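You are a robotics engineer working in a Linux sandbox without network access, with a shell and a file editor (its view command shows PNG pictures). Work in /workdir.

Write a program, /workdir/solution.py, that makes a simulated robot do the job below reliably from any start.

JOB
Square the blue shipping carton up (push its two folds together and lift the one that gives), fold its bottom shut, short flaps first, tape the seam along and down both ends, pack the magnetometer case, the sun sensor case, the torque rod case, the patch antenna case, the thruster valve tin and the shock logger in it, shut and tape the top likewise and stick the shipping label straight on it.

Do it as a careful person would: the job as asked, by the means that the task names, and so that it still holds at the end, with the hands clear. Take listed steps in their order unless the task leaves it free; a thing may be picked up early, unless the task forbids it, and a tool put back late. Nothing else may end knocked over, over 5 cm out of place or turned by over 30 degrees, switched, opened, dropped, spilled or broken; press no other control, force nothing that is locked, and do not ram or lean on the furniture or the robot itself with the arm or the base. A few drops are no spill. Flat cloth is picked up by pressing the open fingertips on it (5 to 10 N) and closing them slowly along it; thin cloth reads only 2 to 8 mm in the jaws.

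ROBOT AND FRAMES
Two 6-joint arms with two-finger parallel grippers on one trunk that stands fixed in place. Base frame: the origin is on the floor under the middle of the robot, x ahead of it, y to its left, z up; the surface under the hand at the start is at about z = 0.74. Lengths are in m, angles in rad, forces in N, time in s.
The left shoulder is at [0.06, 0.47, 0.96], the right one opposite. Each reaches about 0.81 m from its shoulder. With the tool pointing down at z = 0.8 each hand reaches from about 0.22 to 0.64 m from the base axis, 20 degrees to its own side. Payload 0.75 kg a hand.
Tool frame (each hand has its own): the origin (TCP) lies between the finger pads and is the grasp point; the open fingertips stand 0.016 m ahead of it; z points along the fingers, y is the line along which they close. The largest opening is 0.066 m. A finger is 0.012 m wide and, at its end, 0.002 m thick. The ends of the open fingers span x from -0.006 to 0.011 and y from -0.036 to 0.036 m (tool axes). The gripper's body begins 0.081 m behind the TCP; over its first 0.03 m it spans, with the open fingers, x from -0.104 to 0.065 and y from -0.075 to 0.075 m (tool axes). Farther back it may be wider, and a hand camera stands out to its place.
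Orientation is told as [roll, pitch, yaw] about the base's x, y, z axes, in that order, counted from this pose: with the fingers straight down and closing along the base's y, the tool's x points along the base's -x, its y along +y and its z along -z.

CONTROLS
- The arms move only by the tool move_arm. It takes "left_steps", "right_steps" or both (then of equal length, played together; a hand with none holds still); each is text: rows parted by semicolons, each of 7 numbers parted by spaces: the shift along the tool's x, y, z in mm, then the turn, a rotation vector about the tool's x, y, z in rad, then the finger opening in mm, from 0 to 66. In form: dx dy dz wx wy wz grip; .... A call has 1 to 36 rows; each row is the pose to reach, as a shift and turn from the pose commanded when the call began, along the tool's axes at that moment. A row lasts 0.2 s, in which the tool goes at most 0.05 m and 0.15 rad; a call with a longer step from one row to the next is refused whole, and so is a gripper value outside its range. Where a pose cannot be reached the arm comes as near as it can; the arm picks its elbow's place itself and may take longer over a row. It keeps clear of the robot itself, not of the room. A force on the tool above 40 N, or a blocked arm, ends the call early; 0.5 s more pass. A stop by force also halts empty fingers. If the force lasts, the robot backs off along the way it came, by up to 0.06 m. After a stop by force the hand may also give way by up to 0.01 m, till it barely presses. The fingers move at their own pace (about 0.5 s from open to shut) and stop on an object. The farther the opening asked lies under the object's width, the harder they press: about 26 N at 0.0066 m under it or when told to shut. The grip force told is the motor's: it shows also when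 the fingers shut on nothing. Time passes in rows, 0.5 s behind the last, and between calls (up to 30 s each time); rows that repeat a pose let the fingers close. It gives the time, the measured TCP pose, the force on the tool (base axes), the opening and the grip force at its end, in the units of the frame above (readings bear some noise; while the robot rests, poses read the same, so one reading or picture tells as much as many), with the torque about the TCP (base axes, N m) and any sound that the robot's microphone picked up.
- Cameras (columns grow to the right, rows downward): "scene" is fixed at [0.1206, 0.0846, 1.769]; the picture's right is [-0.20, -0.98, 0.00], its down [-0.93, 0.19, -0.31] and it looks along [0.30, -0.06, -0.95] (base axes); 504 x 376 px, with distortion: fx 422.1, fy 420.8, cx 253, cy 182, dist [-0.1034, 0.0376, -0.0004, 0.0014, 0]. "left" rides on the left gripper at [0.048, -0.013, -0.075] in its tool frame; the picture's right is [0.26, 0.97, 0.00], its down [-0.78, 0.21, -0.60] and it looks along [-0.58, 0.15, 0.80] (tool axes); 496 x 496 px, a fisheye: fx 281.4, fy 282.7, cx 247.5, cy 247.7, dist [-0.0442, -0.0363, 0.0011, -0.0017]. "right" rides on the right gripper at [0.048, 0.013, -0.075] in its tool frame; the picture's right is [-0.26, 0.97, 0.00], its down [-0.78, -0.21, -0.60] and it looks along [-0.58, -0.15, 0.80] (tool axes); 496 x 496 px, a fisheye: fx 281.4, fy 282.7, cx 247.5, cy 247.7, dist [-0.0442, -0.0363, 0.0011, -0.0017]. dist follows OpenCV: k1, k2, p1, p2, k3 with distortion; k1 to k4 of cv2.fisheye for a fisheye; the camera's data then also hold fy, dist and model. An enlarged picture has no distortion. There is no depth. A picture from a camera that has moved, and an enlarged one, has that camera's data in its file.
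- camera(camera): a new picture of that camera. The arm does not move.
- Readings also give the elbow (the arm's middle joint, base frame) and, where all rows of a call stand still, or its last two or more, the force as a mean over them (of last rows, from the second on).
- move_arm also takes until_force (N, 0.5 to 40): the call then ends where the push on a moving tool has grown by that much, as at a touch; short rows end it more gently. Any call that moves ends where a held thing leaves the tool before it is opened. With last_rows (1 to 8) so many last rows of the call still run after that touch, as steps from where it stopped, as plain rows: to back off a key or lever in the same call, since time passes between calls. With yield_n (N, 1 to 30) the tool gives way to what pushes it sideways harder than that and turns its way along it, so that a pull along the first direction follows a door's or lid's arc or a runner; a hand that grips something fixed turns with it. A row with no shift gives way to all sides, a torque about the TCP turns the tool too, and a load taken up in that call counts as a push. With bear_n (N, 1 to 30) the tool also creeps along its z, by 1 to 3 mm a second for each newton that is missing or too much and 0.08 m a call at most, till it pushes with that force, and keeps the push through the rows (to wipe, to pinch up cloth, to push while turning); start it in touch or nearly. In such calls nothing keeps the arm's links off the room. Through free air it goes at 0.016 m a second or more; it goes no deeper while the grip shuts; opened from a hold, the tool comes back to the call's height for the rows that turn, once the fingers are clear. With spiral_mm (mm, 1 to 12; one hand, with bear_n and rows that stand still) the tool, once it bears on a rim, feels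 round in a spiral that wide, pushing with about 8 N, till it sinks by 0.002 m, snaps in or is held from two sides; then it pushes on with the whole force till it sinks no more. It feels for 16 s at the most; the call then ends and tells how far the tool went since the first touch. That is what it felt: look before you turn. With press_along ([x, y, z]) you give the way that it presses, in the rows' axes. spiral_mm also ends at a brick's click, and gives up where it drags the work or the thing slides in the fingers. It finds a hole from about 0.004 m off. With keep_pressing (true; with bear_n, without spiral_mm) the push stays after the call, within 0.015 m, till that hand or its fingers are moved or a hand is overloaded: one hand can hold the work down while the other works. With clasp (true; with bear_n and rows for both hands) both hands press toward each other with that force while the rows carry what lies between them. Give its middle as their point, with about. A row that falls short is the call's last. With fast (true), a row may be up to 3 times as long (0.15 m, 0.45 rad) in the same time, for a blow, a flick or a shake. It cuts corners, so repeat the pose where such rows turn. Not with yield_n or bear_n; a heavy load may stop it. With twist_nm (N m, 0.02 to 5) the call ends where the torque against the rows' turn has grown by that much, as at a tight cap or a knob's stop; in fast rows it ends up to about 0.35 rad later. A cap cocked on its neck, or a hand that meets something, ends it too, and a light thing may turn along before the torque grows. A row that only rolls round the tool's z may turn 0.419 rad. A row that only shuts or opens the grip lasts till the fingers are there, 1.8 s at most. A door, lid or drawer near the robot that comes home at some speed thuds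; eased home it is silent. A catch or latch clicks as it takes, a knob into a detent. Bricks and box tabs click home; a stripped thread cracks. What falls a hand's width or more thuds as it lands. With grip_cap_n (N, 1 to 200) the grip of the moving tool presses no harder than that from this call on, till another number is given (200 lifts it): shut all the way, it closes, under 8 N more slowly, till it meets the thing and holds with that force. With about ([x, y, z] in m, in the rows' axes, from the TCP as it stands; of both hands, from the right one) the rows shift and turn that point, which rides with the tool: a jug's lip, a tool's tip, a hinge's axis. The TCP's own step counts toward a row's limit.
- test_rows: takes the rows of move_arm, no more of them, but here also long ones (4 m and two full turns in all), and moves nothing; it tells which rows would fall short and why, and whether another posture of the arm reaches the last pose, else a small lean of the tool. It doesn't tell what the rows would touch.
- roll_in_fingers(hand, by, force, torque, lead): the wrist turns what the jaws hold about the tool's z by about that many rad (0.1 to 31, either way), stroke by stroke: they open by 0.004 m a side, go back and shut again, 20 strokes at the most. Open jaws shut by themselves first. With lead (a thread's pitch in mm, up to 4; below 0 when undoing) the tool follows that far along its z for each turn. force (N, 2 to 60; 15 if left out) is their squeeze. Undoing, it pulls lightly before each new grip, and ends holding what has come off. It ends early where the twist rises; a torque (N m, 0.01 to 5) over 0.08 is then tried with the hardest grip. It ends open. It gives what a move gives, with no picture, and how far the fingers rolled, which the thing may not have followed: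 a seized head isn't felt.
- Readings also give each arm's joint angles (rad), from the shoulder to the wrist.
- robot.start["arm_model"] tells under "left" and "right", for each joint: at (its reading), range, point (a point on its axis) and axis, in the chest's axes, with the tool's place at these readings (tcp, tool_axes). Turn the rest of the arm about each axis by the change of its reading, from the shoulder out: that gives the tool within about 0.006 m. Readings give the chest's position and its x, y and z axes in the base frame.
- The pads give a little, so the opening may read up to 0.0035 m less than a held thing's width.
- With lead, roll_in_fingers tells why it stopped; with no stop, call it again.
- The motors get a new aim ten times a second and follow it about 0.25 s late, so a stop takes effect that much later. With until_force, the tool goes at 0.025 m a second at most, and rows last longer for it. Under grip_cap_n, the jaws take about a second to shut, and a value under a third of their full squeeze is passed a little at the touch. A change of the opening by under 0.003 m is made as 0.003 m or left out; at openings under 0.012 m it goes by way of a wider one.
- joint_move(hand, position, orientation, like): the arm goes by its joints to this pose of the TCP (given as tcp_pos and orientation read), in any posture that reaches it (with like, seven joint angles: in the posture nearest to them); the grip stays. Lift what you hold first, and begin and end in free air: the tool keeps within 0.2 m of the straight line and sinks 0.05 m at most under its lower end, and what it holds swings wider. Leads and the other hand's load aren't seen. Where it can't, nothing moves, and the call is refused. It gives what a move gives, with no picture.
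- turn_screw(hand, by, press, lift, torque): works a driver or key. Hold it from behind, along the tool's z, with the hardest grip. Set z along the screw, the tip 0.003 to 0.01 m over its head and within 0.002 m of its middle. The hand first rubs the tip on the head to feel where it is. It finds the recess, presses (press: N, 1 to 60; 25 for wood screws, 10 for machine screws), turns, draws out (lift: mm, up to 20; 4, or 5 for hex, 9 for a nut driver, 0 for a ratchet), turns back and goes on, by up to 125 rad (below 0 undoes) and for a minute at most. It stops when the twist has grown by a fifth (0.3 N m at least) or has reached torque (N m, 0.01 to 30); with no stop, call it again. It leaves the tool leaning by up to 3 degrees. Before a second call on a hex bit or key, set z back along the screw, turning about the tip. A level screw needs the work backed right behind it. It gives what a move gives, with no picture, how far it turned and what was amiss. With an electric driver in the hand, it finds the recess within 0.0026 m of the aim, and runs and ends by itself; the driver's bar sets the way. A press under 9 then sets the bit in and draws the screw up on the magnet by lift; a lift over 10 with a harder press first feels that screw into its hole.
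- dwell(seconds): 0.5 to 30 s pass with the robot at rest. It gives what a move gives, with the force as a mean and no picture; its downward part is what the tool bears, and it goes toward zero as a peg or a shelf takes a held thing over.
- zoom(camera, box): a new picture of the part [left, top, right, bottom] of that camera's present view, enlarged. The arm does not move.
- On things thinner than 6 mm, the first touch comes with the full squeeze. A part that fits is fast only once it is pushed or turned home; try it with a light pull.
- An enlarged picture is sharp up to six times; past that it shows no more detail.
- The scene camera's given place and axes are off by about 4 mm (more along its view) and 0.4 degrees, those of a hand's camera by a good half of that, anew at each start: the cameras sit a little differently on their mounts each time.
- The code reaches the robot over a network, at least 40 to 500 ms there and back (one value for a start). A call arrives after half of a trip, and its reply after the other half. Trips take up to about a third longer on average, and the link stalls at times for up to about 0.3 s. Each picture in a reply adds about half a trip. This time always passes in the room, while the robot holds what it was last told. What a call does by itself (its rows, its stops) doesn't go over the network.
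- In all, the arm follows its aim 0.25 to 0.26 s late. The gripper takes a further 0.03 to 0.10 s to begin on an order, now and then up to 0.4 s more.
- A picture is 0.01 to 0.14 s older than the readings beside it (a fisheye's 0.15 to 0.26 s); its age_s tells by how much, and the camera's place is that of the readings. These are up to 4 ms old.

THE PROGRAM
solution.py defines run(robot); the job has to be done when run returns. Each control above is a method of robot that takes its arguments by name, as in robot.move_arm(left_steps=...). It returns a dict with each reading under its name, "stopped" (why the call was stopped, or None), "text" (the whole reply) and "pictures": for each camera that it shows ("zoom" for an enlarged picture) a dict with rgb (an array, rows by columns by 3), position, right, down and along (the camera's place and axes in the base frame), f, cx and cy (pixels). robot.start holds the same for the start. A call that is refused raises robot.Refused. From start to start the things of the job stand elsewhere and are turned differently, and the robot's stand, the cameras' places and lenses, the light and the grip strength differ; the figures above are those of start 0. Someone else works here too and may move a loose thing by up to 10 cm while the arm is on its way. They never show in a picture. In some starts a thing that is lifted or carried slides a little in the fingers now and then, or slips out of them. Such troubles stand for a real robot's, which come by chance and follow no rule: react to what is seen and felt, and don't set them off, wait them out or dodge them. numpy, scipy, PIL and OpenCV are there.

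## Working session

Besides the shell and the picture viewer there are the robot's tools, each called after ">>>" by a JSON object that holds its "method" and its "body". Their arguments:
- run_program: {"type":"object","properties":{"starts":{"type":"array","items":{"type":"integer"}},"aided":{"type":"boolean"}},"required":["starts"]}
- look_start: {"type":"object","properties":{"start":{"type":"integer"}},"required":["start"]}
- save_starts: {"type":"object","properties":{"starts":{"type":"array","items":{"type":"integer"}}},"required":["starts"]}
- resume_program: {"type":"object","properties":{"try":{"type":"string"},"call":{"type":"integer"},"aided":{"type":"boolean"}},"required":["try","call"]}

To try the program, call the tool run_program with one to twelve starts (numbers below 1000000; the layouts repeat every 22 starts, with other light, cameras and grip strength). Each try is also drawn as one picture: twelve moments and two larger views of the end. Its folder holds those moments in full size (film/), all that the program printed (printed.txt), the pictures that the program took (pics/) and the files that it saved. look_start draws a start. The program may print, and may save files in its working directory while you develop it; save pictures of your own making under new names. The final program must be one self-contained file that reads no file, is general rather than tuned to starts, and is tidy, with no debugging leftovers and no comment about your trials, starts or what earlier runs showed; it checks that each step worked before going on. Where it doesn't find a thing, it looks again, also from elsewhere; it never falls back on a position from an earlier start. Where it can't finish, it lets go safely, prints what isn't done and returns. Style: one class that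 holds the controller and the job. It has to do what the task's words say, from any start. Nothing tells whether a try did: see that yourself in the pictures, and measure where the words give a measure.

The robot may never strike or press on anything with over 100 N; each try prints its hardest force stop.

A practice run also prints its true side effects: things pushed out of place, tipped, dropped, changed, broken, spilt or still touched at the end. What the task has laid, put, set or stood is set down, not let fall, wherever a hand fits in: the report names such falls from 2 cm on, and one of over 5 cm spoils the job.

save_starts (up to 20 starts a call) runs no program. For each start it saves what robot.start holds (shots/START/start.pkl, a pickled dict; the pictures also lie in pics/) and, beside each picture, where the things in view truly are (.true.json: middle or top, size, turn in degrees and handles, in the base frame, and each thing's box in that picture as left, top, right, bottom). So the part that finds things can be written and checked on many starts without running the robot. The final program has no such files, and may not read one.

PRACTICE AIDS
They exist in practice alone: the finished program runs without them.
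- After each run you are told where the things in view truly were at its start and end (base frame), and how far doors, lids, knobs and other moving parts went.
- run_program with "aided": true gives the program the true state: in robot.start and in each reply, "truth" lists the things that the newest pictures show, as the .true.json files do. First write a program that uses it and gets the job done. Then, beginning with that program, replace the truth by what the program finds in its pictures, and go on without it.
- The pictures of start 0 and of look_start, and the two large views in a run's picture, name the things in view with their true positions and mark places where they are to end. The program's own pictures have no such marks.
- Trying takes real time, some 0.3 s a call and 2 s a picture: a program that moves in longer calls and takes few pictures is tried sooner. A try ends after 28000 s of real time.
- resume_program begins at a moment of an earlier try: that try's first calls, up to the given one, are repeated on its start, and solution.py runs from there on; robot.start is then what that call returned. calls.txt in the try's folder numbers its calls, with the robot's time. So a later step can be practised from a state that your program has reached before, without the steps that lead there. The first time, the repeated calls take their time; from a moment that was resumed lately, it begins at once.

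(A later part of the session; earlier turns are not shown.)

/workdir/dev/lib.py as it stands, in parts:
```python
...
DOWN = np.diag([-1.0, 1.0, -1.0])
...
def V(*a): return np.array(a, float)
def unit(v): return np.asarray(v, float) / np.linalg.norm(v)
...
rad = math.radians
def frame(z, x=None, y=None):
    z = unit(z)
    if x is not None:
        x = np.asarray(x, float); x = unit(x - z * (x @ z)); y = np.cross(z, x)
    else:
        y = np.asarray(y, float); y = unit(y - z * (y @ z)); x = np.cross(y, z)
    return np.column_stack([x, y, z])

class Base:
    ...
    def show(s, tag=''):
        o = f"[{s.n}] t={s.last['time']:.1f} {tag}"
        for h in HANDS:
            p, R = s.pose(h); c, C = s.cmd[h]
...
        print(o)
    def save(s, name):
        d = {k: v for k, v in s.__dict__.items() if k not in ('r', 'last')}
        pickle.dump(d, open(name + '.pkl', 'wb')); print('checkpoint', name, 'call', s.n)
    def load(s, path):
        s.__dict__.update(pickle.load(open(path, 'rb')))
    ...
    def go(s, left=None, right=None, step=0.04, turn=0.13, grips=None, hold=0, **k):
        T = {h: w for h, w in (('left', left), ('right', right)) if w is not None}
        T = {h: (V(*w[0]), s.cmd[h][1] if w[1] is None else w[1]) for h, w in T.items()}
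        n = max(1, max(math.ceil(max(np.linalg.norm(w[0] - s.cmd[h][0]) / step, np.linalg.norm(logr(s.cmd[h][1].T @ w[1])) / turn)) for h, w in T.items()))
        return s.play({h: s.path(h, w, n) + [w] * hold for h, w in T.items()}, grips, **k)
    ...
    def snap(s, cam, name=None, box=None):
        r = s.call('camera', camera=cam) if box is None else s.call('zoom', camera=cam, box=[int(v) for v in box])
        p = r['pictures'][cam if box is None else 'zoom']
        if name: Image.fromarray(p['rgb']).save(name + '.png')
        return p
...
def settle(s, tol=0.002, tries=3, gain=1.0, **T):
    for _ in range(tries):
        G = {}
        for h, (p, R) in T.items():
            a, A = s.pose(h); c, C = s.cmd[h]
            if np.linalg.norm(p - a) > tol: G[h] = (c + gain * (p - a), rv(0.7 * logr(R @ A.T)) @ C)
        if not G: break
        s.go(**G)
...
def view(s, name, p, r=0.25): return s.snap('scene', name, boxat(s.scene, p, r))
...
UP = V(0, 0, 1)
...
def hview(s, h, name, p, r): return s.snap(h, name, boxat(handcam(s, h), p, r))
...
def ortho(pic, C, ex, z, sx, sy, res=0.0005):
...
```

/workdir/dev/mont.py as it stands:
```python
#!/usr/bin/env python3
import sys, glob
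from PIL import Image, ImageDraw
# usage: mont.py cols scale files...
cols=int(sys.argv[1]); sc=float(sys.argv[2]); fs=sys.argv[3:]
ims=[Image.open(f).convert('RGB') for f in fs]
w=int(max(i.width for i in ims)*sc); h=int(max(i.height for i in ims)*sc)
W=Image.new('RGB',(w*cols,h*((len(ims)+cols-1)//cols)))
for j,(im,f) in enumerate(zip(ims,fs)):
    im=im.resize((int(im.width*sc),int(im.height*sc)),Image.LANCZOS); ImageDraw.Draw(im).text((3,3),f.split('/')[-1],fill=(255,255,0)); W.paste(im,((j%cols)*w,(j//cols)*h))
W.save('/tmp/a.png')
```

View /tmp/a.png

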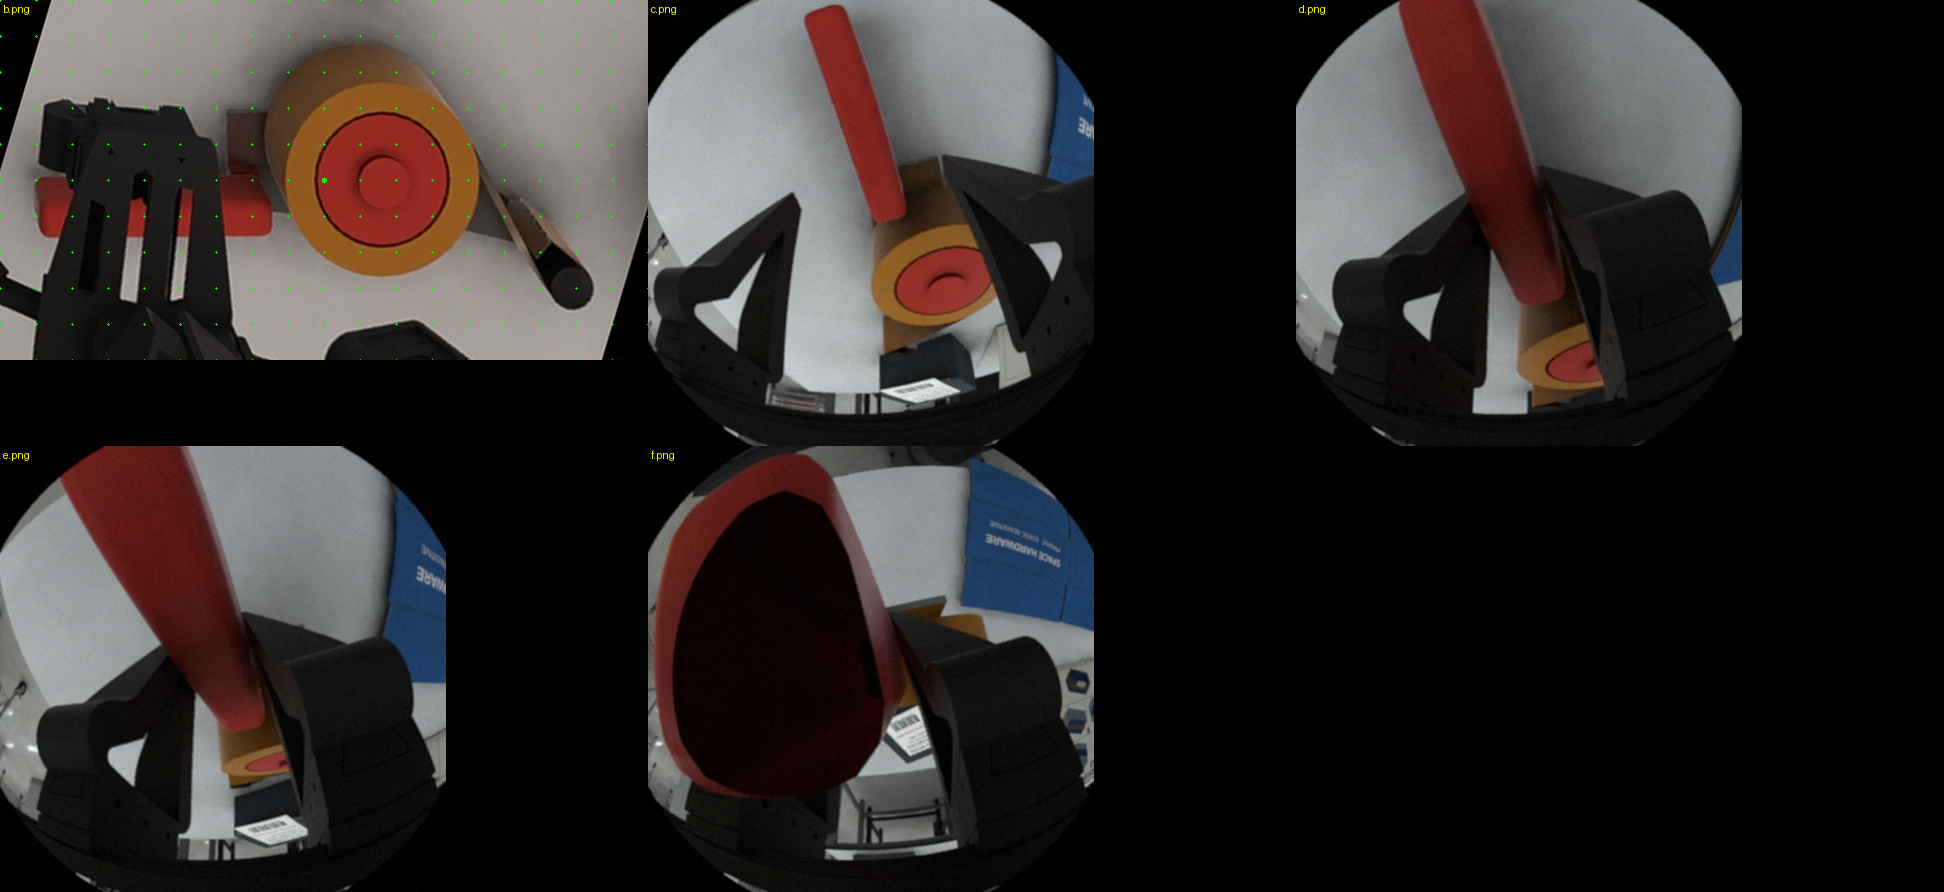

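```bash
cd /workdir; ls; ls dev runs; cat dev/lib.py; cat dev/mk.sh dev/last.sh
```

```text
dev
pics
runs
shots
solution.py
start0
dev:
e1.py
e2.py
e3.py
e4.py
e5.py
fit1.py
last.sh
lib.py
mk.sh
mont.py

runs:
002_start7
003_start7
004_start7
005_start0
006_start0
007_start0
008_start0
009_start0
010_start2
011_start2
012_start2
013_start2
014_start2
015_start2
016_start2
017_start2
018_start2
import math, pickle, os, json, time
import numpy as np
import cv2
from PIL import Image
from scipy.spatial.transform import Rotation as Rot
np.set_printoptions(precision=3, suppress=True, linewidth=200)
DOWN = np.diag([-1.0, 1.0, -1.0])
HANDS = ('left', 'right')
def V(*a): return np.array(a, float)
def unit(v): return np.asarray(v, float) / np.linalg.norm(v)
def rv(v): return Rot.from_rotvec(v).as_matrix()
def logr(R): return Rot.from_matrix(R).as_rotvec()
def Rz(a): return rv([0, 0, a])
def Ry(a): return rv([0, a, 0])
def Rx(a): return rv([a, 0, 0])
def from_rpy(o): return Rot.from_euler('xyz', o).as_matrix() @ DOWN
def to_rpy(R): return Rot.from_matrix(R @ DOWN).as_euler('xyz')
rad = math.radians
def frame(z, x=None, y=None):
    z = unit(z)
    if x is not None:
        x = np.asarray(x, float); x = unit(x - z * (x @ z)); y = np.cross(z, x)
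    else:
        y = np.asarray(y, float); y = unit(y - z * (y @ z)); x = np.cross(y, z)
    return np.column_stack([x, y, z])

class Base:
    def __init__(s, robot):
        s.r = robot; s.last = robot.start; s.n = 0; s.k = 0
        s.cmd = {h: s.pose(h) for h in HANDS}
        s.grip = {h: 66.0 for h in HANDS}
        s.truth = {}; s.scene = robot.start.get("pictures", {}).get("scene")
        s.note(robot.start)
    def note(s, r):
        if 'left_tcp_pos' in r: s.last = r
        for t in r.get('truth', []) or []: s.truth[t['name'].replace('blue shipping ', '')] = t
        return r
    def call(s, name, **k):
        s.n += 1
        return s.note(getattr(s.r, name)(**k))
    def pose(s, h): return V(*s.last[h + '_tcp_pos']), from_rpy(s.last[h + '_orientation'])
    def show(s, tag=''):
        o = f"[{s.n}] t={s.last['time']:.1f} {tag}"
        for h in HANDS:
            p, R = s.pose(h); c, C = s.cmd[h]
            o += f" | {h[0]} {p} e{np.round((p-c)*1000).astype(int)} F{np.round(V(*s.last[h+'_force'])).astype(int)} g{s.last[h+'_finger_gap']*1000:.1f}"
        if s.last.get('stopped'): o += ' STOP ' + str(s.last['stopped'])[:90]
        print(o)
    def save(s, name):
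        d = {k: v for k, v in s.__dict__.items() if k not in ('r', 'last')}
        pickle.dump(d, open(name + '.pkl', 'wb')); print('checkpoint', name, 'call', s.n)
    def load(s, path):
        s.__dict__.update(pickle.load(open(path, 'rb')))
    def path(s, h, way, n):
        p0, R0 = s.cmd[h]; p1, R1 = way
        w = logr(R0.T @ R1)
        return [(p0 + (p1 - p0) * (i / n), R0 @ rv(w * (i / n))) for i in range(1, n + 1)]
    def play(s, paths, grips=None, **k):
        n = len(next(iter(paths.values())))
        for h, g in (grips or {}).items(): s.grip[h] = g
        for h, P in paths.items():
            q = qread(s.last, h)
            for w in P:
                q = ik(h, w[0], w[1], q)
                if margin(q) < 0.02: raise RuntimeError(f'out of reach {h} {w[0]} {q}')
        for a in range(0, n, 36):
            args = {}
            for h, P in paths.items():
                p0, R0 = s.cmd[h]
                args[h + '_steps'] = '; '.join(' '.join(f'{v:.4f}' for v in [*(R0.T @ (w[0] - p0) * 1000), *logr(R0.T @ w[1]), w[2] if len(w) > 2 else s.grip[h]]) for w in P[a:a + 36])
            r = s.call('move_arm', **args, **k)
            if r['stopped']:
                for h in paths: s.cmd[h] = s.pose(h)
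                return r
            for h, P in paths.items():
                w = P[a:a + 36][-1]; s.cmd[h] = w[:2]
                if len(w) > 2: s.grip[h] = w[2]
        return r
    def go(s, left=None, right=None, step=0.04, turn=0.13, grips=None, hold=0, **k):
        T = {h: w for h, w in (('left', left), ('right', right)) if w is not None}
        T = {h: (V(*w[0]), s.cmd[h][1] if w[1] is None else w[1]) for h, w in T.items()}
        n = max(1, max(math.ceil(max(np.linalg.norm(w[0] - s.cmd[h][0]) / step, np.linalg.norm(logr(s.cmd[h][1].T @ w[1])) / turn)) for h, w in T.items()))
        return s.play({h: s.path(h, w, n) + [w] * hold for h, w in T.items()}, grips, **k)
    def jm(s, h, p, R, like=None):
        k = {} if like is None else {'like': [float(v) for v in like]}
        r = s.call('joint_move', hand=h, position=[float(v) for v in p], orientation=[float(v) for v in to_rpy(R)], **k)
        s.cmd[h] = (V(*p), R) if not r['stopped'] else s.pose(h)
        return r
    def snap(s, cam, name=None, box=None):
        r = s.call('camera', camera=cam) if box is None else s.call('zoom', camera=cam, box=[int(v) for v in box])
        p = r['pictures'][cam if box is None else 'zoom']
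        if name: Image.fromarray(p['rgb']).save(name + '.png')
        return p
    def joints(s):
        return {k.replace('carton ', ''): v['now'] for k, v in s.truth.items() if 'now' in v}

# ---- arm kinematics; q = azimuth, shoulder, elbow, forearm roll, wrist bend, tool roll (right-handed for both arms)
SHOULDER = {'left': V(0.06, 0.47, 0.96), 'right': V(0.06, -0.47, 0.96)}
SIGN = {'left': V(-1, 1, 1, -1, 1, -1), 'right': V(1, 1, 1, 1, 1, 1)}
UPPER, FORE, HAND, CRANK = math.hypot(0.3, 0.06), 0.3, 0.1997, math.atan2(0.06, 0.3)
LO = V(-3.054, -1.815, 0.035, -3.054, -1.833, -3.054); HI = V(3.054, 1.222, 3.107, 3.054, 2.199, 3.054)
def chain(h, q):
    A = Rz(q[0]); B = A @ Ry(q[1]); C = B @ Ry(q[2]); D = C @ Rz(q[3]); E = D @ Ry(q[4]); F = E @ Rz(q[5])
    el = SHOULDER[h] + B @ V(0.06, 0, 0.3); wr = el + C[:, 2] * FORE
    return el, wr, wr + F[:, 2] * HAND, F, [A[:, 2], A[:, 1], A[:, 1], C[:, 2], D[:, 1], E[:, 2]]
def fk(h, q):
    c = chain(h, q); return c[2], c[3]
def jac(h, q):
    el, wr, p, R, ax = chain(h, q); o = [SHOULDER[h], SHOULDER[h], el, wr, wr, wr]
    return np.array([[*np.cross(a, p - b), *a] for a, b in zip(ax, o)]).T
def wrap(a): return (np.asarray(a) + math.pi) % (2 * math.pi) - math.pi
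def ik_all(h, p, R):
    w = np.asarray(p) - R[:, 2] * HAND - SHOULDER[h]; d = np.linalg.norm(w)
    if d > UPPER + FORE - 0.002 or d < 0.05: return []
    q0 = math.atan2(w[1], w[0]); a = math.atan2(math.hypot(w[0], w[1]), w[2])
    b = math.acos((UPPER ** 2 + d * d - FORE ** 2) / (2 * UPPER * d)); e = math.pi - math.acos((UPPER ** 2 + FORE ** 2 - d * d) / (2 * UPPER * FORE))
    q1 = a - b - CRANK; q2 = e + CRANK
    M = (Rz(q0) @ Ry(q1 + q2)).T @ R
    q4 = math.acos(np.clip(M[2, 2], -1, 1)); q3 = math.atan2(M[1, 2], M[0, 2]); q5 = math.atan2(M[2, 1], -M[2, 0])
    return [V(q0, q1, q2, q3, q4, q5), V(q0, q1, q2, wrap(q3 + math.pi), -q4, wrap(q5 + math.pi))]
def ik(h, p, R, near=None):
    Q = ik_all(h, p, R)
    if near is None: near = V(0, 0, 1.5, 0, 1.4, 0)
    Q = [near + wrap(q - near) for q in Q]
    return min(Q, key=lambda q: np.abs(q - near).sum()) if Q else None
def margin(q): return -9 if q is None else float(np.minimum(q - LO, HI - q).min())
def qread(r, h): return np.delete(V(*r[h + '_joint angles']), 2) * SIGN[h]

def project(c, P):
    P = np.atleast_2d(np.asarray(P, float)) - c['position']
    x, y, z = P @ c['right'], P @ c['down'], P @ c['along']
    m = c.get('model'); d = c.get('dist')
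    if m == 'fisheye':
        r = np.hypot(x, y) + 1e-12; t = np.arctan2(r, z); k = t * (1 + d[0] * t**2 + d[1] * t**4 + d[2] * t**6 + d[3] * t**8) / r
        u, v = x * k, y * k
    else:
        u, v = x / z, y / z
        if m == 'radial':
            r2 = u * u + v * v; k = 1 + d[0] * r2 + d[1] * r2**2 + d[4] * r2**3
            u, v = u * k + 2 * d[2] * u * v + d[3] * (r2 + 2 * u * u), v * k + d[2] * (r2 + 2 * v * v) + 2 * d[3] * u * v
    return np.column_stack([c['cx'] + c['f'] * u, c['cy'] + c.get('fy', c['f']) * v])
def rays(c, uv):
    uv = np.atleast_2d(np.asarray(uv, float)); m = c.get('model'); d = c.get('dist')
    u, v = (uv[:, 0] - c['cx']) / c['f'], (uv[:, 1] - c['cy']) / c.get('fy', c['f']); w = np.ones_like(u)
    if m == 'fisheye':
        r = np.hypot(u, v) + 1e-12; t = r.copy()
        for _ in range(12): t = np.minimum(r / (1 + d[0] * t**2 + d[1] * t**4 + d[2] * t**6 + d[3] * t**8), 1.4)
        u, v, w = u / r * np.sin(t), v / r * np.sin(t), np.cos(t)
    elif m == 'radial':
        u, v = cv2.undistortPoints(np.column_stack([u, v])[:, None], np.eye(3), np.asarray(d))[:, 0].T
    D = np.outer(u, c['right']) + np.outer(v, c['down']) + np.outer(w, c['along'])
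    return D / np.linalg.norm(D, axis=1)[:, None]
def onplane(c, uv, z):
    D = rays(c, uv); return c['position'] + D * ((z - c['position'][2]) / D[:, 2])[:, None]
def boxat(c, p, r):
    u = project(c, p)[0]; k = c['f'] * r / np.linalg.norm(np.asarray(p) - c['position'])
    H, W = c['rgb'].shape[:2]
    return [max(0, u[0] - k * W / H), max(0, u[1] - k), min(W - 1, u[0] + k * W / H), min(H - 1, u[1] + k)]
def settle(s, tol=0.002, tries=3, gain=1.0, **T):
    for _ in range(tries):
        G = {}
        for h, (p, R) in T.items():
            a, A = s.pose(h); c, C = s.cmd[h]
            if np.linalg.norm(p - a) > tol: G[h] = (c + gain * (p - a), rv(0.7 * logr(R @ A.T)) @ C)
        if not G: break
        s.go(**G)
Base.settle = settle
def view(s, name, p, r=0.25): return s.snap('scene', name, boxat(s.scene, p, r))
Base.view = view
UP = V(0, 0, 1)
def at(tip, R): return (np.asarray(tip, float) - 0.016 * R[:, 2], R)
def tip(s, h):
    p, R = s.pose(h); return p + 0.016 * R[:, 2]
Base.tip = tip
def state(s, tag=''):
    c = s.truth.get('carton'); print(tag, 'carton', c['centre'], c['yaw'], c['tilt'], s.joints())
Base.state = state
def handcam(s, h):
    p, R = s.pose(h); g = 1 if h == 'right' else -1
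    return dict(position=p + R @ V(0.048, 0.013 * g, -0.075), right=R @ unit([-0.26 * g, 0.966, 0]), down=R @ unit([-0.776, -0.208 * g, -0.595]), along=R @ unit([-0.575, -0.154 * g, 0.803]),
                f=281.4, fy=282.7, cx=247.5, cy=247.7, dist=[-0.0442, -0.0363, 0.0011, -0.0017], model='fisheye', rgb=np.zeros((496, 496)))
def hview(s, h, name, p, r): return s.snap(h, name, boxat(handcam(s, h), p, r))
Base.hview = hview
def ortho(pic, C, ex, z, sx, sy, res=0.0005):
    ey = np.cross(UP, ex); X, Y = np.meshgrid(np.arange(-sx, sx, res), np.arange(sy, -sy, -res))
    P = V(C[0], C[1], z) + X[..., None] * ex + Y[..., None] * ey
    uv = project(pic, P.reshape(-1, 3)).reshape(*X.shape, 2).astype(np.float32)
    im = cv2.remap(pic['rgb'], uv[..., 0], uv[..., 1], cv2.INTER_CUBIC)
    for x in np.arange(-0.3, 0.3, 0.02):
        for y in np.arange(-0.3, 0.3, 0.02):
            cv2.circle(im, (int(round((x + sx) / res)), int(round((sy - y) / res))), 3 if abs(x) + abs(y) < 1e-6 else 1, (0, 255, 0), -1)
    return im
#!/bin/bash
cd /workdir/dev; cat lib.py "$@" > ../solution.py
#!/bin/bash
# montage of the named pictures of the newest run
cd /workdir; rm -f /tmp/a.png; date; d=$(ls -d runs/* | tail -1); echo $d; dev/mont.py ${1:-3} ${2:-1} $(ls $d/*.png | grep -v film.png)
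```

```bash
cd /workdir; cat dev/e5.py; echo ------; diff <(cat dev/lib.py) runs/017_start2/solution.py | head -120; ls runs/018_start2 runs/018_start2/*
```

```text
def run(robot):
    s = Base(robot)
    s.go(right=((0.25,-0.2,1.1),DOWN))
    p=s.view('a',V(0.44,-0.34,0.77),0.17); g=s.truth['red tape gun']; print(g)
    a=rad(g['yaw']); gx=V(math.cos(a),math.sin(a),0); gy=np.cross(UP,gx); G=V(*g['centre'])
    Image.fromarray(ortho(p,G,gx,0.794,0.18,0.1)).save('b.png')
    H=G-gx*0.058-gy*0.018; R=frame(-UP,x=-gx)
    s.go(right=(H+UP*0.2,R)); s.go(right=(H+UP*0.06,R)); s.settle(right=(H+UP*0.06,R)); s.snap('right','c')
    s.go(right=(s.cmd['right'][0]-UP*0.062,R),step=0.02); s.settle(right=(H,R)); s.show()
    s.go(right=s.cmd['right'],grips={'right':0},hold=4); s.show(); print(s.last['right_grip_force'])
    s.snap('right','d'); print(s.truth['red tape gun'])
    s.go(right=(H+UP*0.1,R),step=0.015); s.show(); s.snap('right','e'); print(s.truth['red tape gun'],s.last['right_ft_torque'])
    s.go(right=(H+UP*0.3,R),step=0.03); s.show(); s.snap('right','f'); print(s.truth['red tape gun'],s.last['right_ft_torque'])
    s.save('g1')
------
184,192c184,200
< def ortho(pic, C, ex, z, sx, sy, res=0.0005):
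<     ey = np.cross(UP, ex); X, Y = np.meshgrid(np.arange(-sx, sx, res), np.arange(sy, -sy, -res))
<     P = V(C[0], C[1], z) + X[..., None] * ex + Y[..., None] * ey
<     uv = project(pic, P.reshape(-1, 3)).reshape(*X.shape, 2).astype(np.float32)
<     im = cv2.remap(pic['rgb'], uv[..., 0], uv[..., 1], cv2.INTER_CUBIC)
<     for x in np.arange(-0.3, 0.3, 0.02):
<         for y in np.arange(-0.3, 0.3, 0.02):
<             cv2.circle(im, (int(round((x + sx) / res)), int(round((sy - y) / res))), 3 if abs(x) + abs(y) < 1e-6 else 1, (0, 255, 0), -1)
<     return im
---
> def run(robot):
>     s = Base(robot); s.load('/workdir/runs/016_start2/c3.pkl')
>     c=s.truth['carton']; C=V(*c['centre']); C[2]=0.74; a=rad(c['yaw']); ex=V(math.cos(a),math.sin(a),0); ey=np.cross(UP,ex)
>     def T(t): return frame(ex*math.sin(rad(t))-UP*math.cos(rad(t)), y=-ex)
>     H=C+ex*0.12; H[2]=0.7435
>     def corner(t,r): return H+r*(ex*math.cos(rad(t))+UP*math.sin(rad(t)))
>     def rep(name=None): s.view(name,C+UP*0.05,0.24); c=s.truth['carton']; print(s.last['time'],c['centre'],c['tilt'],s.joints()['right wall']); return max(s.joints()['right wall'],0)
>     def N(t,r,back=0,d=0.025):
>         R=T(-max(15,min(55,(180-t)/2))); return (*at(corner(t,r)+R[:,2]*(d*math.cos(rad(t/2))-back),R), 2000*d*math.sin(rad(t/2)))
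>     for i,wait in enumerate([20,0,20]):
>         s.play({'right':[N(t,0.158) for t in range(103,136,4)]}); rep()
>         if wait: s.call('dwell',seconds=wait); s.show()
>         s.play({'right':[N(t,0.17) for t in range(135,90,-4)]+[N(t,0.18) for t in range(90,70,-4)]}); s.go(right=N(72,0.18,0.04)[:2]); t0=rep()
>         s.call('dwell',seconds=10); t0=rep()
>         if i==0: s.save('c4')
>         s.go(right=N(t0,0.17)[:2],step=0.01)
>         s.play({'right':[N(t,0.158) for t in range(int(t0),104,4)]+[N(104,0.158)]})
runs/018_start2/a.png
runs/018_start2/b.png
runs/018_start2/c.png
runs/018_start2/calls.txt
runs/018_start2/d.png
runs/018_start2/e.png
runs/018_start2/f.png
runs/018_start2/film.png
runs/018_start2/g1.pkl
runs/018_start2/printed.txt
runs/018_start2/solution.py

runs/018_start2:
a.png
b.png
c.png
calls.txt
d.png
e.png
f.png
film
film.png
g1.pkl
pics
printed.txt
solution.py

runs/018_start2/film:
00_0s.png
01_0s.png
02_6s.png
03_6s.png
04_6s.png
05_11s.png
06_11s.png
07_18s.png
08_18s.png
09_18s.png
10_18s.png
11_18s.png

runs/018_start2/pics:
000_left.json
000_left.png
000_right.json
000_right.png
000_scene.json
000_scene.png
002_zoom.json
002_zoom.png
007_right.json
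007_right.png
014_right.json
014_right.png
016_right.json
016_right.png
019_right.json
019_right.png
```

View /workdir/start0/pics/000_scene.png

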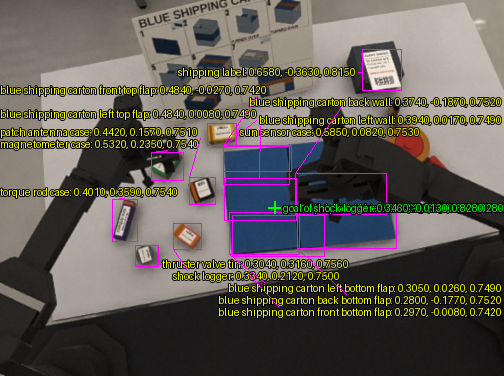

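```bash
cd /workdir; dev/mont.py 2 1 runs/018_start2/a.png runs/018_start2/b.png runs/018_start2/c.png runs/018_start2/e.png; cat shots/0/pics/000_scene.true.json | python3 -c "
import json,sys
d=json.load(sys.stdin)
for t in (d if isinstance(d,list) else d.get('things',d)): print(t)
"
```

```text
{'name': 'blue shipping carton', 'centre': [0.391, -0.018, 0.742], 'size': [0.24, 0.101, 0.004], 'yaw': -96.0, 'tilt': 0, 'foot_top_z': [0.74, 0.743]}
{'name': 'magnetometer case', 'centre': [0.532, 0.235, 0.754], 'size': [0.075, 0.05, 0.028], 'yaw': -41.0, 'tilt': 0, 'foot_top_z': [0.74, 0.768], 'box': [151, 152, 183, 180]}
{'name': 'blue shipping carton inside', 'top': [0.346, -0.013, 0.828], 'size': [0.228, 0.158], 'yaw': -96.0}
{'name': 'sun sensor case', 'centre': [0.585, 0.082, 0.753], 'size': [0.07, 0.045, 0.026], 'yaw': 87.0, 'tilt': 0, 'foot_top_z': [0.74, 0.766], 'box': [207, 123, 236, 145]}
{'name': 'torque rod case', 'centre': [0.401, 0.359, 0.754], 'size': [0.1, 0.028, 0.028], 'yaw': -23.0, 'tilt': 0, 'foot_top_z': [0.74, 0.768], 'box': [112, 199, 137, 241]}
{'name': 'patch antenna case', 'centre': [0.442, 0.157, 0.751], 'size': [0.055, 0.052, 0.022], 'yaw': 100.0, 'tilt': 0, 'foot_top_z': [0.74, 0.762], 'box': [189, 177, 215, 204]}
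{'name': 'thruster valve tin', 'centre': [0.304, 0.316, 0.756], 'size': [0.048, 0.048, 0.032], 'yaw': 8.0, 'tilt': 0, 'foot_top_z': [0.74, 0.772], 'box': [135, 245, 158, 266]}
{'name': 'shock logger', 'centre': [0.334, 0.212, 0.75], 'size': [0.06, 0.036, 0.02], 'yaw': 44.0, 'tilt': 0, 'foot_top_z': [0.74, 0.76], 'box': [173, 223, 201, 249]}
{'name': 'shipping label', 'centre': [0.658, -0.363, 0.815], 'size': [0.076, 0.114, 0.0], 'yaw': -92.0, 'tilt': 0, 'foot_top_z': [0.814, 0.816], 'box': [362, 49, 401, 90]}
{'name': 'blue shipping carton left wall', 'centre': [0.394, 0.017, 0.749], 'moves': 'turns', 'axis': [-1.0, 0.1, 0.0], 'pivot': [0.386, -0.067, 0.75], 'now': 2.0, 'shut_open': [90.0, 0.0], 'box': [224, 178, 296, 220]}
{'name': 'blue shipping carton left top flap', 'centre': [0.484, 0.008, 0.749], 'handles': [[0.518, 0.005, 0.749]], 'moves': 'turns', 'axis': [0.1, 0.99, -0.03], 'pivot': [0.441, 0.013, 0.749], 'now': 0.0, 'shut_open': [90.0, 0.0], 'box': [223, 146, 289, 184]}
{'name': 'blue shipping carton left bottom flap', 'centre': [0.305, 0.026, 0.749], 'handles': [[0.267, 0.002, 0.75]], 'moves': 'turns', 'axis': [-0.1, -0.99, 0.03], 'pivot': [0.347, 0.022, 0.749], 'now': 0.0, 'shut_open': [90.0, 0.0], 'box': [229, 212, 299, 254]}
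{'name': 'blue shipping carton back bottom flap', 'centre': [0.28, -0.177, 0.752], 'handles': [[0.242, -0.213, 0.752]], 'moves': 'turns', 'axis': [-0.1, -1.0, 0.0], 'pivot': [0.323, -0.182, 0.752], 'now': 0.0, 'shut_open': [90.0, 0.0], 'box': [297, 205, 396, 248]}
{'name': 'blue shipping carton front bottom flap', 'centre': [0.297, -0.008, 0.742], 'handles': [[0.266, 0.034, 0.742]], 'moves': 'turns', 'axis': [0.1, 1.0, 0.0], 'pivot': [0.34, -0.013, 0.742], 'now': 0.0, 'shut_open': [90.0, 0.0], 'box': [232, 215, 324, 256]}
{'name': 'blue shipping carton back wall', 'centre': [0.374, -0.187, 0.752], 'moves': 'turns', 'axis': [-1.0, 0.1, 0.0], 'pivot': [0.362, -0.306, 0.75], 'now': 178.0, 'shut_open': [90.0, 0.0], 'box': [295, 173, 386, 214]}
{'name': 'blue shipping carton front top flap', 'centre': [0.484, -0.027, 0.742], 'handles': [[0.518, -0.03, 0.742]], 'moves': 'turns', 'axis': [-0.1, -1.0, 0.0], 'pivot': [0.441, -0.023, 0.742], 'now': 0.0, 'shut_open': [90.0, 0.0], 'box': [223, 145, 291, 171]}
```

View /tmp/a.png

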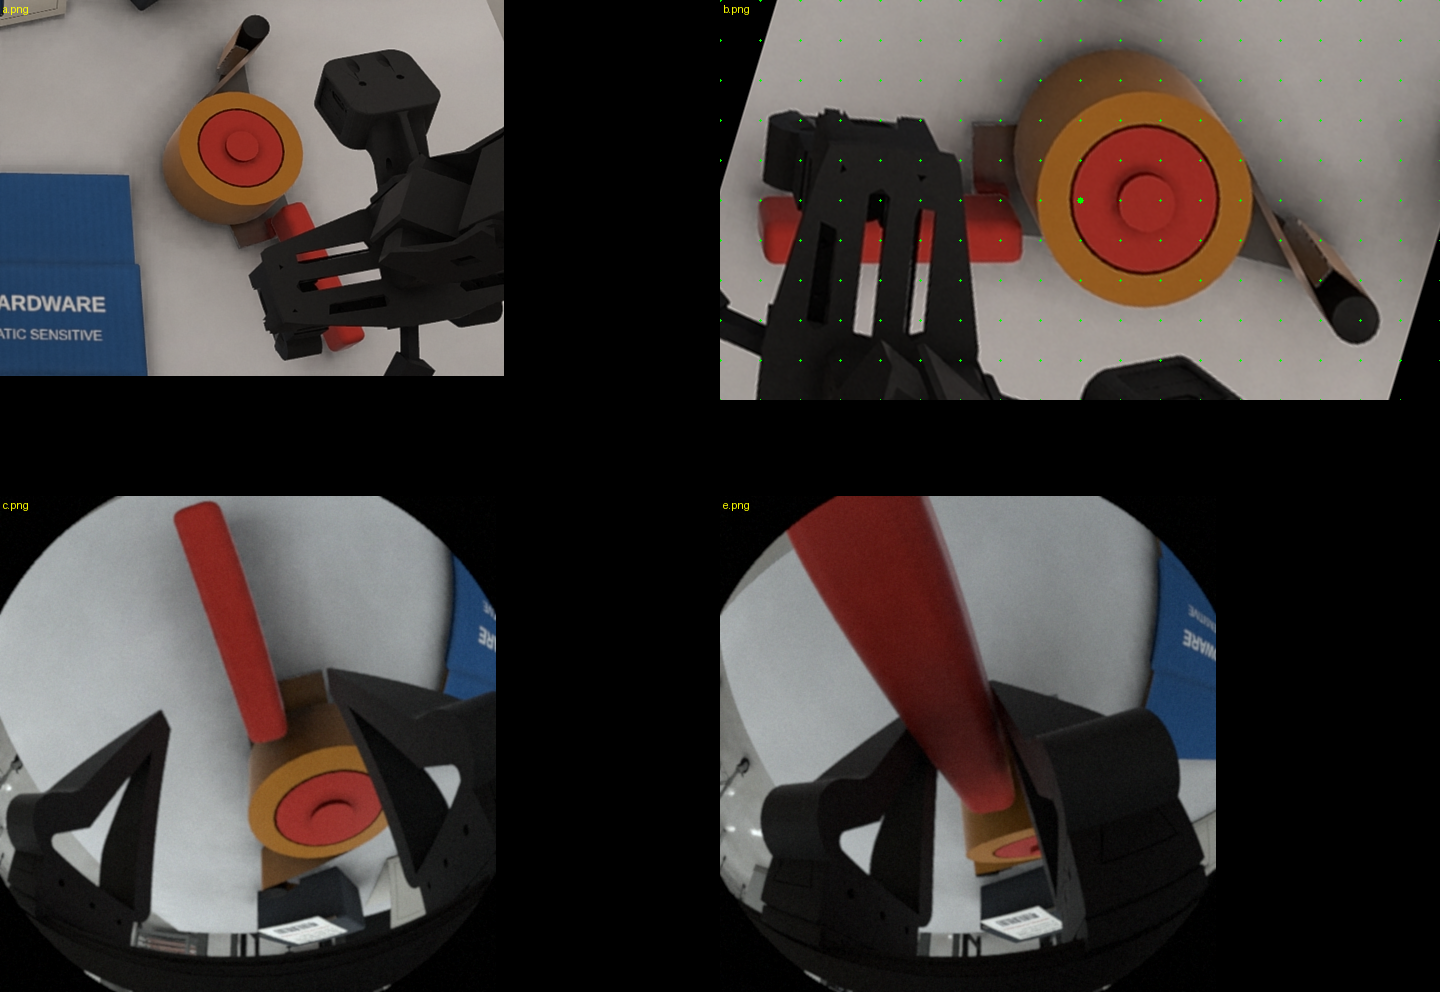

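```bash
cd /workdir/dev; cat > e6.py <<'E'
def camat(h, P, d, along, up):
    g = 1 if h == 'right' else -1
    a = unit([-0.575, -0.154 * g, 0.803]); dn = unit([-0.776, -0.208 * g, -0.595])
    a2 = unit(a * math.cos(rad(22)) - dn * math.sin(rad(22)))
    Rc = frame(a2, y=dn); Rw = frame(along, y=-np.asarray(up, float)); R = Rw @ Rc.T
    return np.asarray(P) - unit(along) * d - R @ V(0.048, 0.013 * g, -0.075), R
def run(robot):
    s = Base(robot)
    s.go(right=((0.25,-0.2,1.1),DOWN))
    p=s.view(None,V(0.44,-0.34,0.77),0.17); g=s.truth['red tape gun']; print(g)
    a=rad(g['yaw']); gx=V(math.cos(a),math.sin(a),0); gy=np.cross(UP,gx); G=V(*g['centre'])
    N=G+gx*0.115-gy*0.03; N[2]=0.79
    w=camat('right',N,0.14,-UP,-gx); s.go(right=(w[0]+UP*0.1,w[1])); s.go(right=w); s.settle(right=w); s.show()
    p=s.hview('right','a',N,0.05); Image.fromarray(ortho(p,N,gx,0.79,0.06,0.06,0.00025)).save('a2.png')
    N2=G+gx*0.0; N2[2]=0.79
    w=camat('right',N2,0.25,-UP,-gx); s.go(right=w); s.settle(right=w); p=s.snap('right'); Image.fromarray(ortho(p,G,gx,0.79,0.18,0.1,0.0005)).save('b.png')
    N[2]=0.77
    w=camat('right',N,0.16,-UP-gy*0.9+gx*0.2,-gx); s.go(right=w); s.settle(right=w); s.hview('right','c',N,0.06)
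    w=camat('right',N,0.16,-UP+gy*0.9+gx*0.2,-gx); s.go(right=w); s.settle(right=w); s.hview('right','d',N,0.06)
    N=G-gx*0.06; w=camat('right',N,0.18,-UP-gy*0.9,-gx); s.go(right=(w[0]+UP*0.05,w[1])); s.go(right=w); s.settle(right=w); s.hview('right','e',N,0.11)
E
./mk.sh e6.py
```

```text
(no output)
```

>>> {"method": "run_program", "body": {"starts": [2], "aided": true}}

```text
start 2: the program crashed; ended at 2 s after 2 calls; force stops 0; side effects: none; picture: runs/019_start2/film.png
truly, at the start (base frame, m): blue shipping carton middle [0.418, 0.073, 0.742], turned -103.0 degrees; magnetometer case middle [0.372, 0.307, 0.754], turned 64.0 degrees; blue shipping carton inside top [0.374, 0.083, 0.828], turned -103.0 degrees; sun sensor case middle [0.615, 0.26, 0.753], turned -177.0 degrees; torque rod case middle [0.668, 0.43, 0.754], turned -19.0 degrees; patch antenna case middle [0.534, 0.288, 0.751], turned 175.0 degrees; thruster valve tin middle [0.454, 0.323, 0.756], turned -95.0 degrees; shock logger middle [0.411, 0.509, 0.75], turned -163.0 degrees; shipping label middle [0.696, -0.345, 0.815], turned -66.0 degrees; blue shipping carton back bottom flap middle [0.288, -0.072, 0.752], turned to 0.0 degrees (shut 90.0, open 0.0); blue shipping carton back wall middle [0.38, -0.093, 0.752], turned to 178.0 degrees (shut 90.0, open 0.0); blue shipping carton front bottom flap middle [0.326, 0.094, 0.742], turned to 0.0 degrees (shut 90.0, open 0.0); blue shipping carton left bottom flap middle [0.338, 0.127, 0.749], turned to 0.0 degrees (shut 90.0, open 0.0); blue shipping carton back top flap middle [0.471, -0.114, 0.752], turned to 0.0 degrees (shut 90.0, open 0.0); blue shipping carton left wall middle [0.426, 0.107, 0.749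], turned to 2.0 degrees (shut 90.0, open 0.0); blue shipping carton front top flap middle [0.509, 0.052, 0.742], turned to 0.0 degrees (shut 90.0, open 0.0)
truly, at the end (base frame, m): blue shipping carton middle [0.418, 0.073, 0.742], turned -103.0 degrees; magnetometer case middle [0.372, 0.307, 0.754], turned 64.0 degrees; blue shipping carton inside top [0.374, 0.083, 0.828], turned -103.0 degrees; sun sensor case middle [0.615, 0.26, 0.753], turned -177.0 degrees; torque rod case middle [0.668, 0.43, 0.754], turned -19.0 degrees; patch antenna case middle [0.534, 0.288, 0.751], turned 175.0 degrees; thruster valve tin middle [0.454, 0.323, 0.756], turned -95.0 degrees; shock logger middle [0.411, 0.509, 0.75], turned -163.0 degrees; shipping label middle [0.696, -0.345, 0.815], turned -66.0 degrees; blue shipping carton back bottom flap middle [0.288, -0.072, 0.752], turned to 0.0 degrees (shut 90.0, open 0.0); blue shipping carton back wall middle [0.38, -0.093, 0.752], turned to 178.0 degrees (shut 90.0, open 0.0); blue shipping carton left bottom flap middle [0.338, 0.127, 0.749], turned to 0.0 degrees (shut 90.0, open 0.0); blue shipping carton left wall middle [0.426, 0.107, 0.749], turned to 2.0 degrees (shut 90.0, open 0.0); red tape gun middle [0.442, -0.338, 0.769], turned 5.0 degrees; blue shipping carton back top flap middle [0.471, -0.114, 0.752], turned to 0.0 degrees (shut 90.0, open 0.0); blue shipping carton front bottom flap middle [0.326, 0.094, 0.742], turned to 0.0 degrees (shut 90.0, open 0.0)
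truly, parts that move: blue shipping carton back bottom flap turns from 90 (shut) to 0 (open) degrees: 0 at the start, 0 to 0 on the way, 0 at the end; blue shipping carton back wall turns from 90 (shut) to 0 (open) degrees: 178 at the start, 178 to 178 on the way, 178 at the end; blue shipping carton front bottom flap turns from 90 (shut) to 0 (open) degrees: 0 at the start, 0 to 0 on the way, 0 at the end; blue shipping carton left bottom flap turns from 90 (shut) to 0 (open) degrees: 0 at the start, 0 to 0 on the way, 0 at the end; blue shipping carton back top flap turns from 90 (shut) to 0 (open) degrees: 0 at the start, 0 to 0 on the way, 0 at the end; blue shipping carton left wall turns from 90 (shut) to 0 (open) degrees: 2 at the start, 2 to 2 on the way, 2 at the end; blue shipping carton front top flap turns from 90 (shut) to 0 (open) degrees: 0 at the start, 0 to 0 on the way, 0 at the end
{'name': 'red tape gun', 'centre': [0.442, -0.338, 0.769], 'size': [0.307, 0.125, 0.058], 'yaw': 5.0, 'tilt': 0, 'foot_top_z': [0.74, 0.798], 'handles': [[0.351, -0.364, 0.769]]}
Traceback (most recent call last):
  File "solution.py", line 205, in run
    w=camat('right',N,0.14,-UP,-gx); s.go(right=(w[0]+UP*0.1,w[1])); s.go(right=w); s.settle(right=w); s.show()
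                                     ~~~~^^^^^^^^^^^^^^^^^^^^^^^^^^
  File "solution.py", line 83, in go
    return s.play({h: s.path(h, w, n) + [w] * hold for h, w in T.items()}, grips, **k)
           ~~~~~~^^^^^^^^^^^^^^^^^^^^^^^^^^^^^^^^^^^^^^^^^^^^^^^^^^^^^^^^^^^^^^^^^^^^^
  File "solution.py", line 65, in play
    if margin(q) < 0.02: raise RuntimeError(f'out of reach {h} {w[0]} {q}')
                         ^^^^^^^^^^^^^^^^^^^^^^^^^^^^^^^^^^^^^^^^^^^^^^^^^^
RuntimeError: out of reach right [ 0.588 -0.355  0.945] None
```

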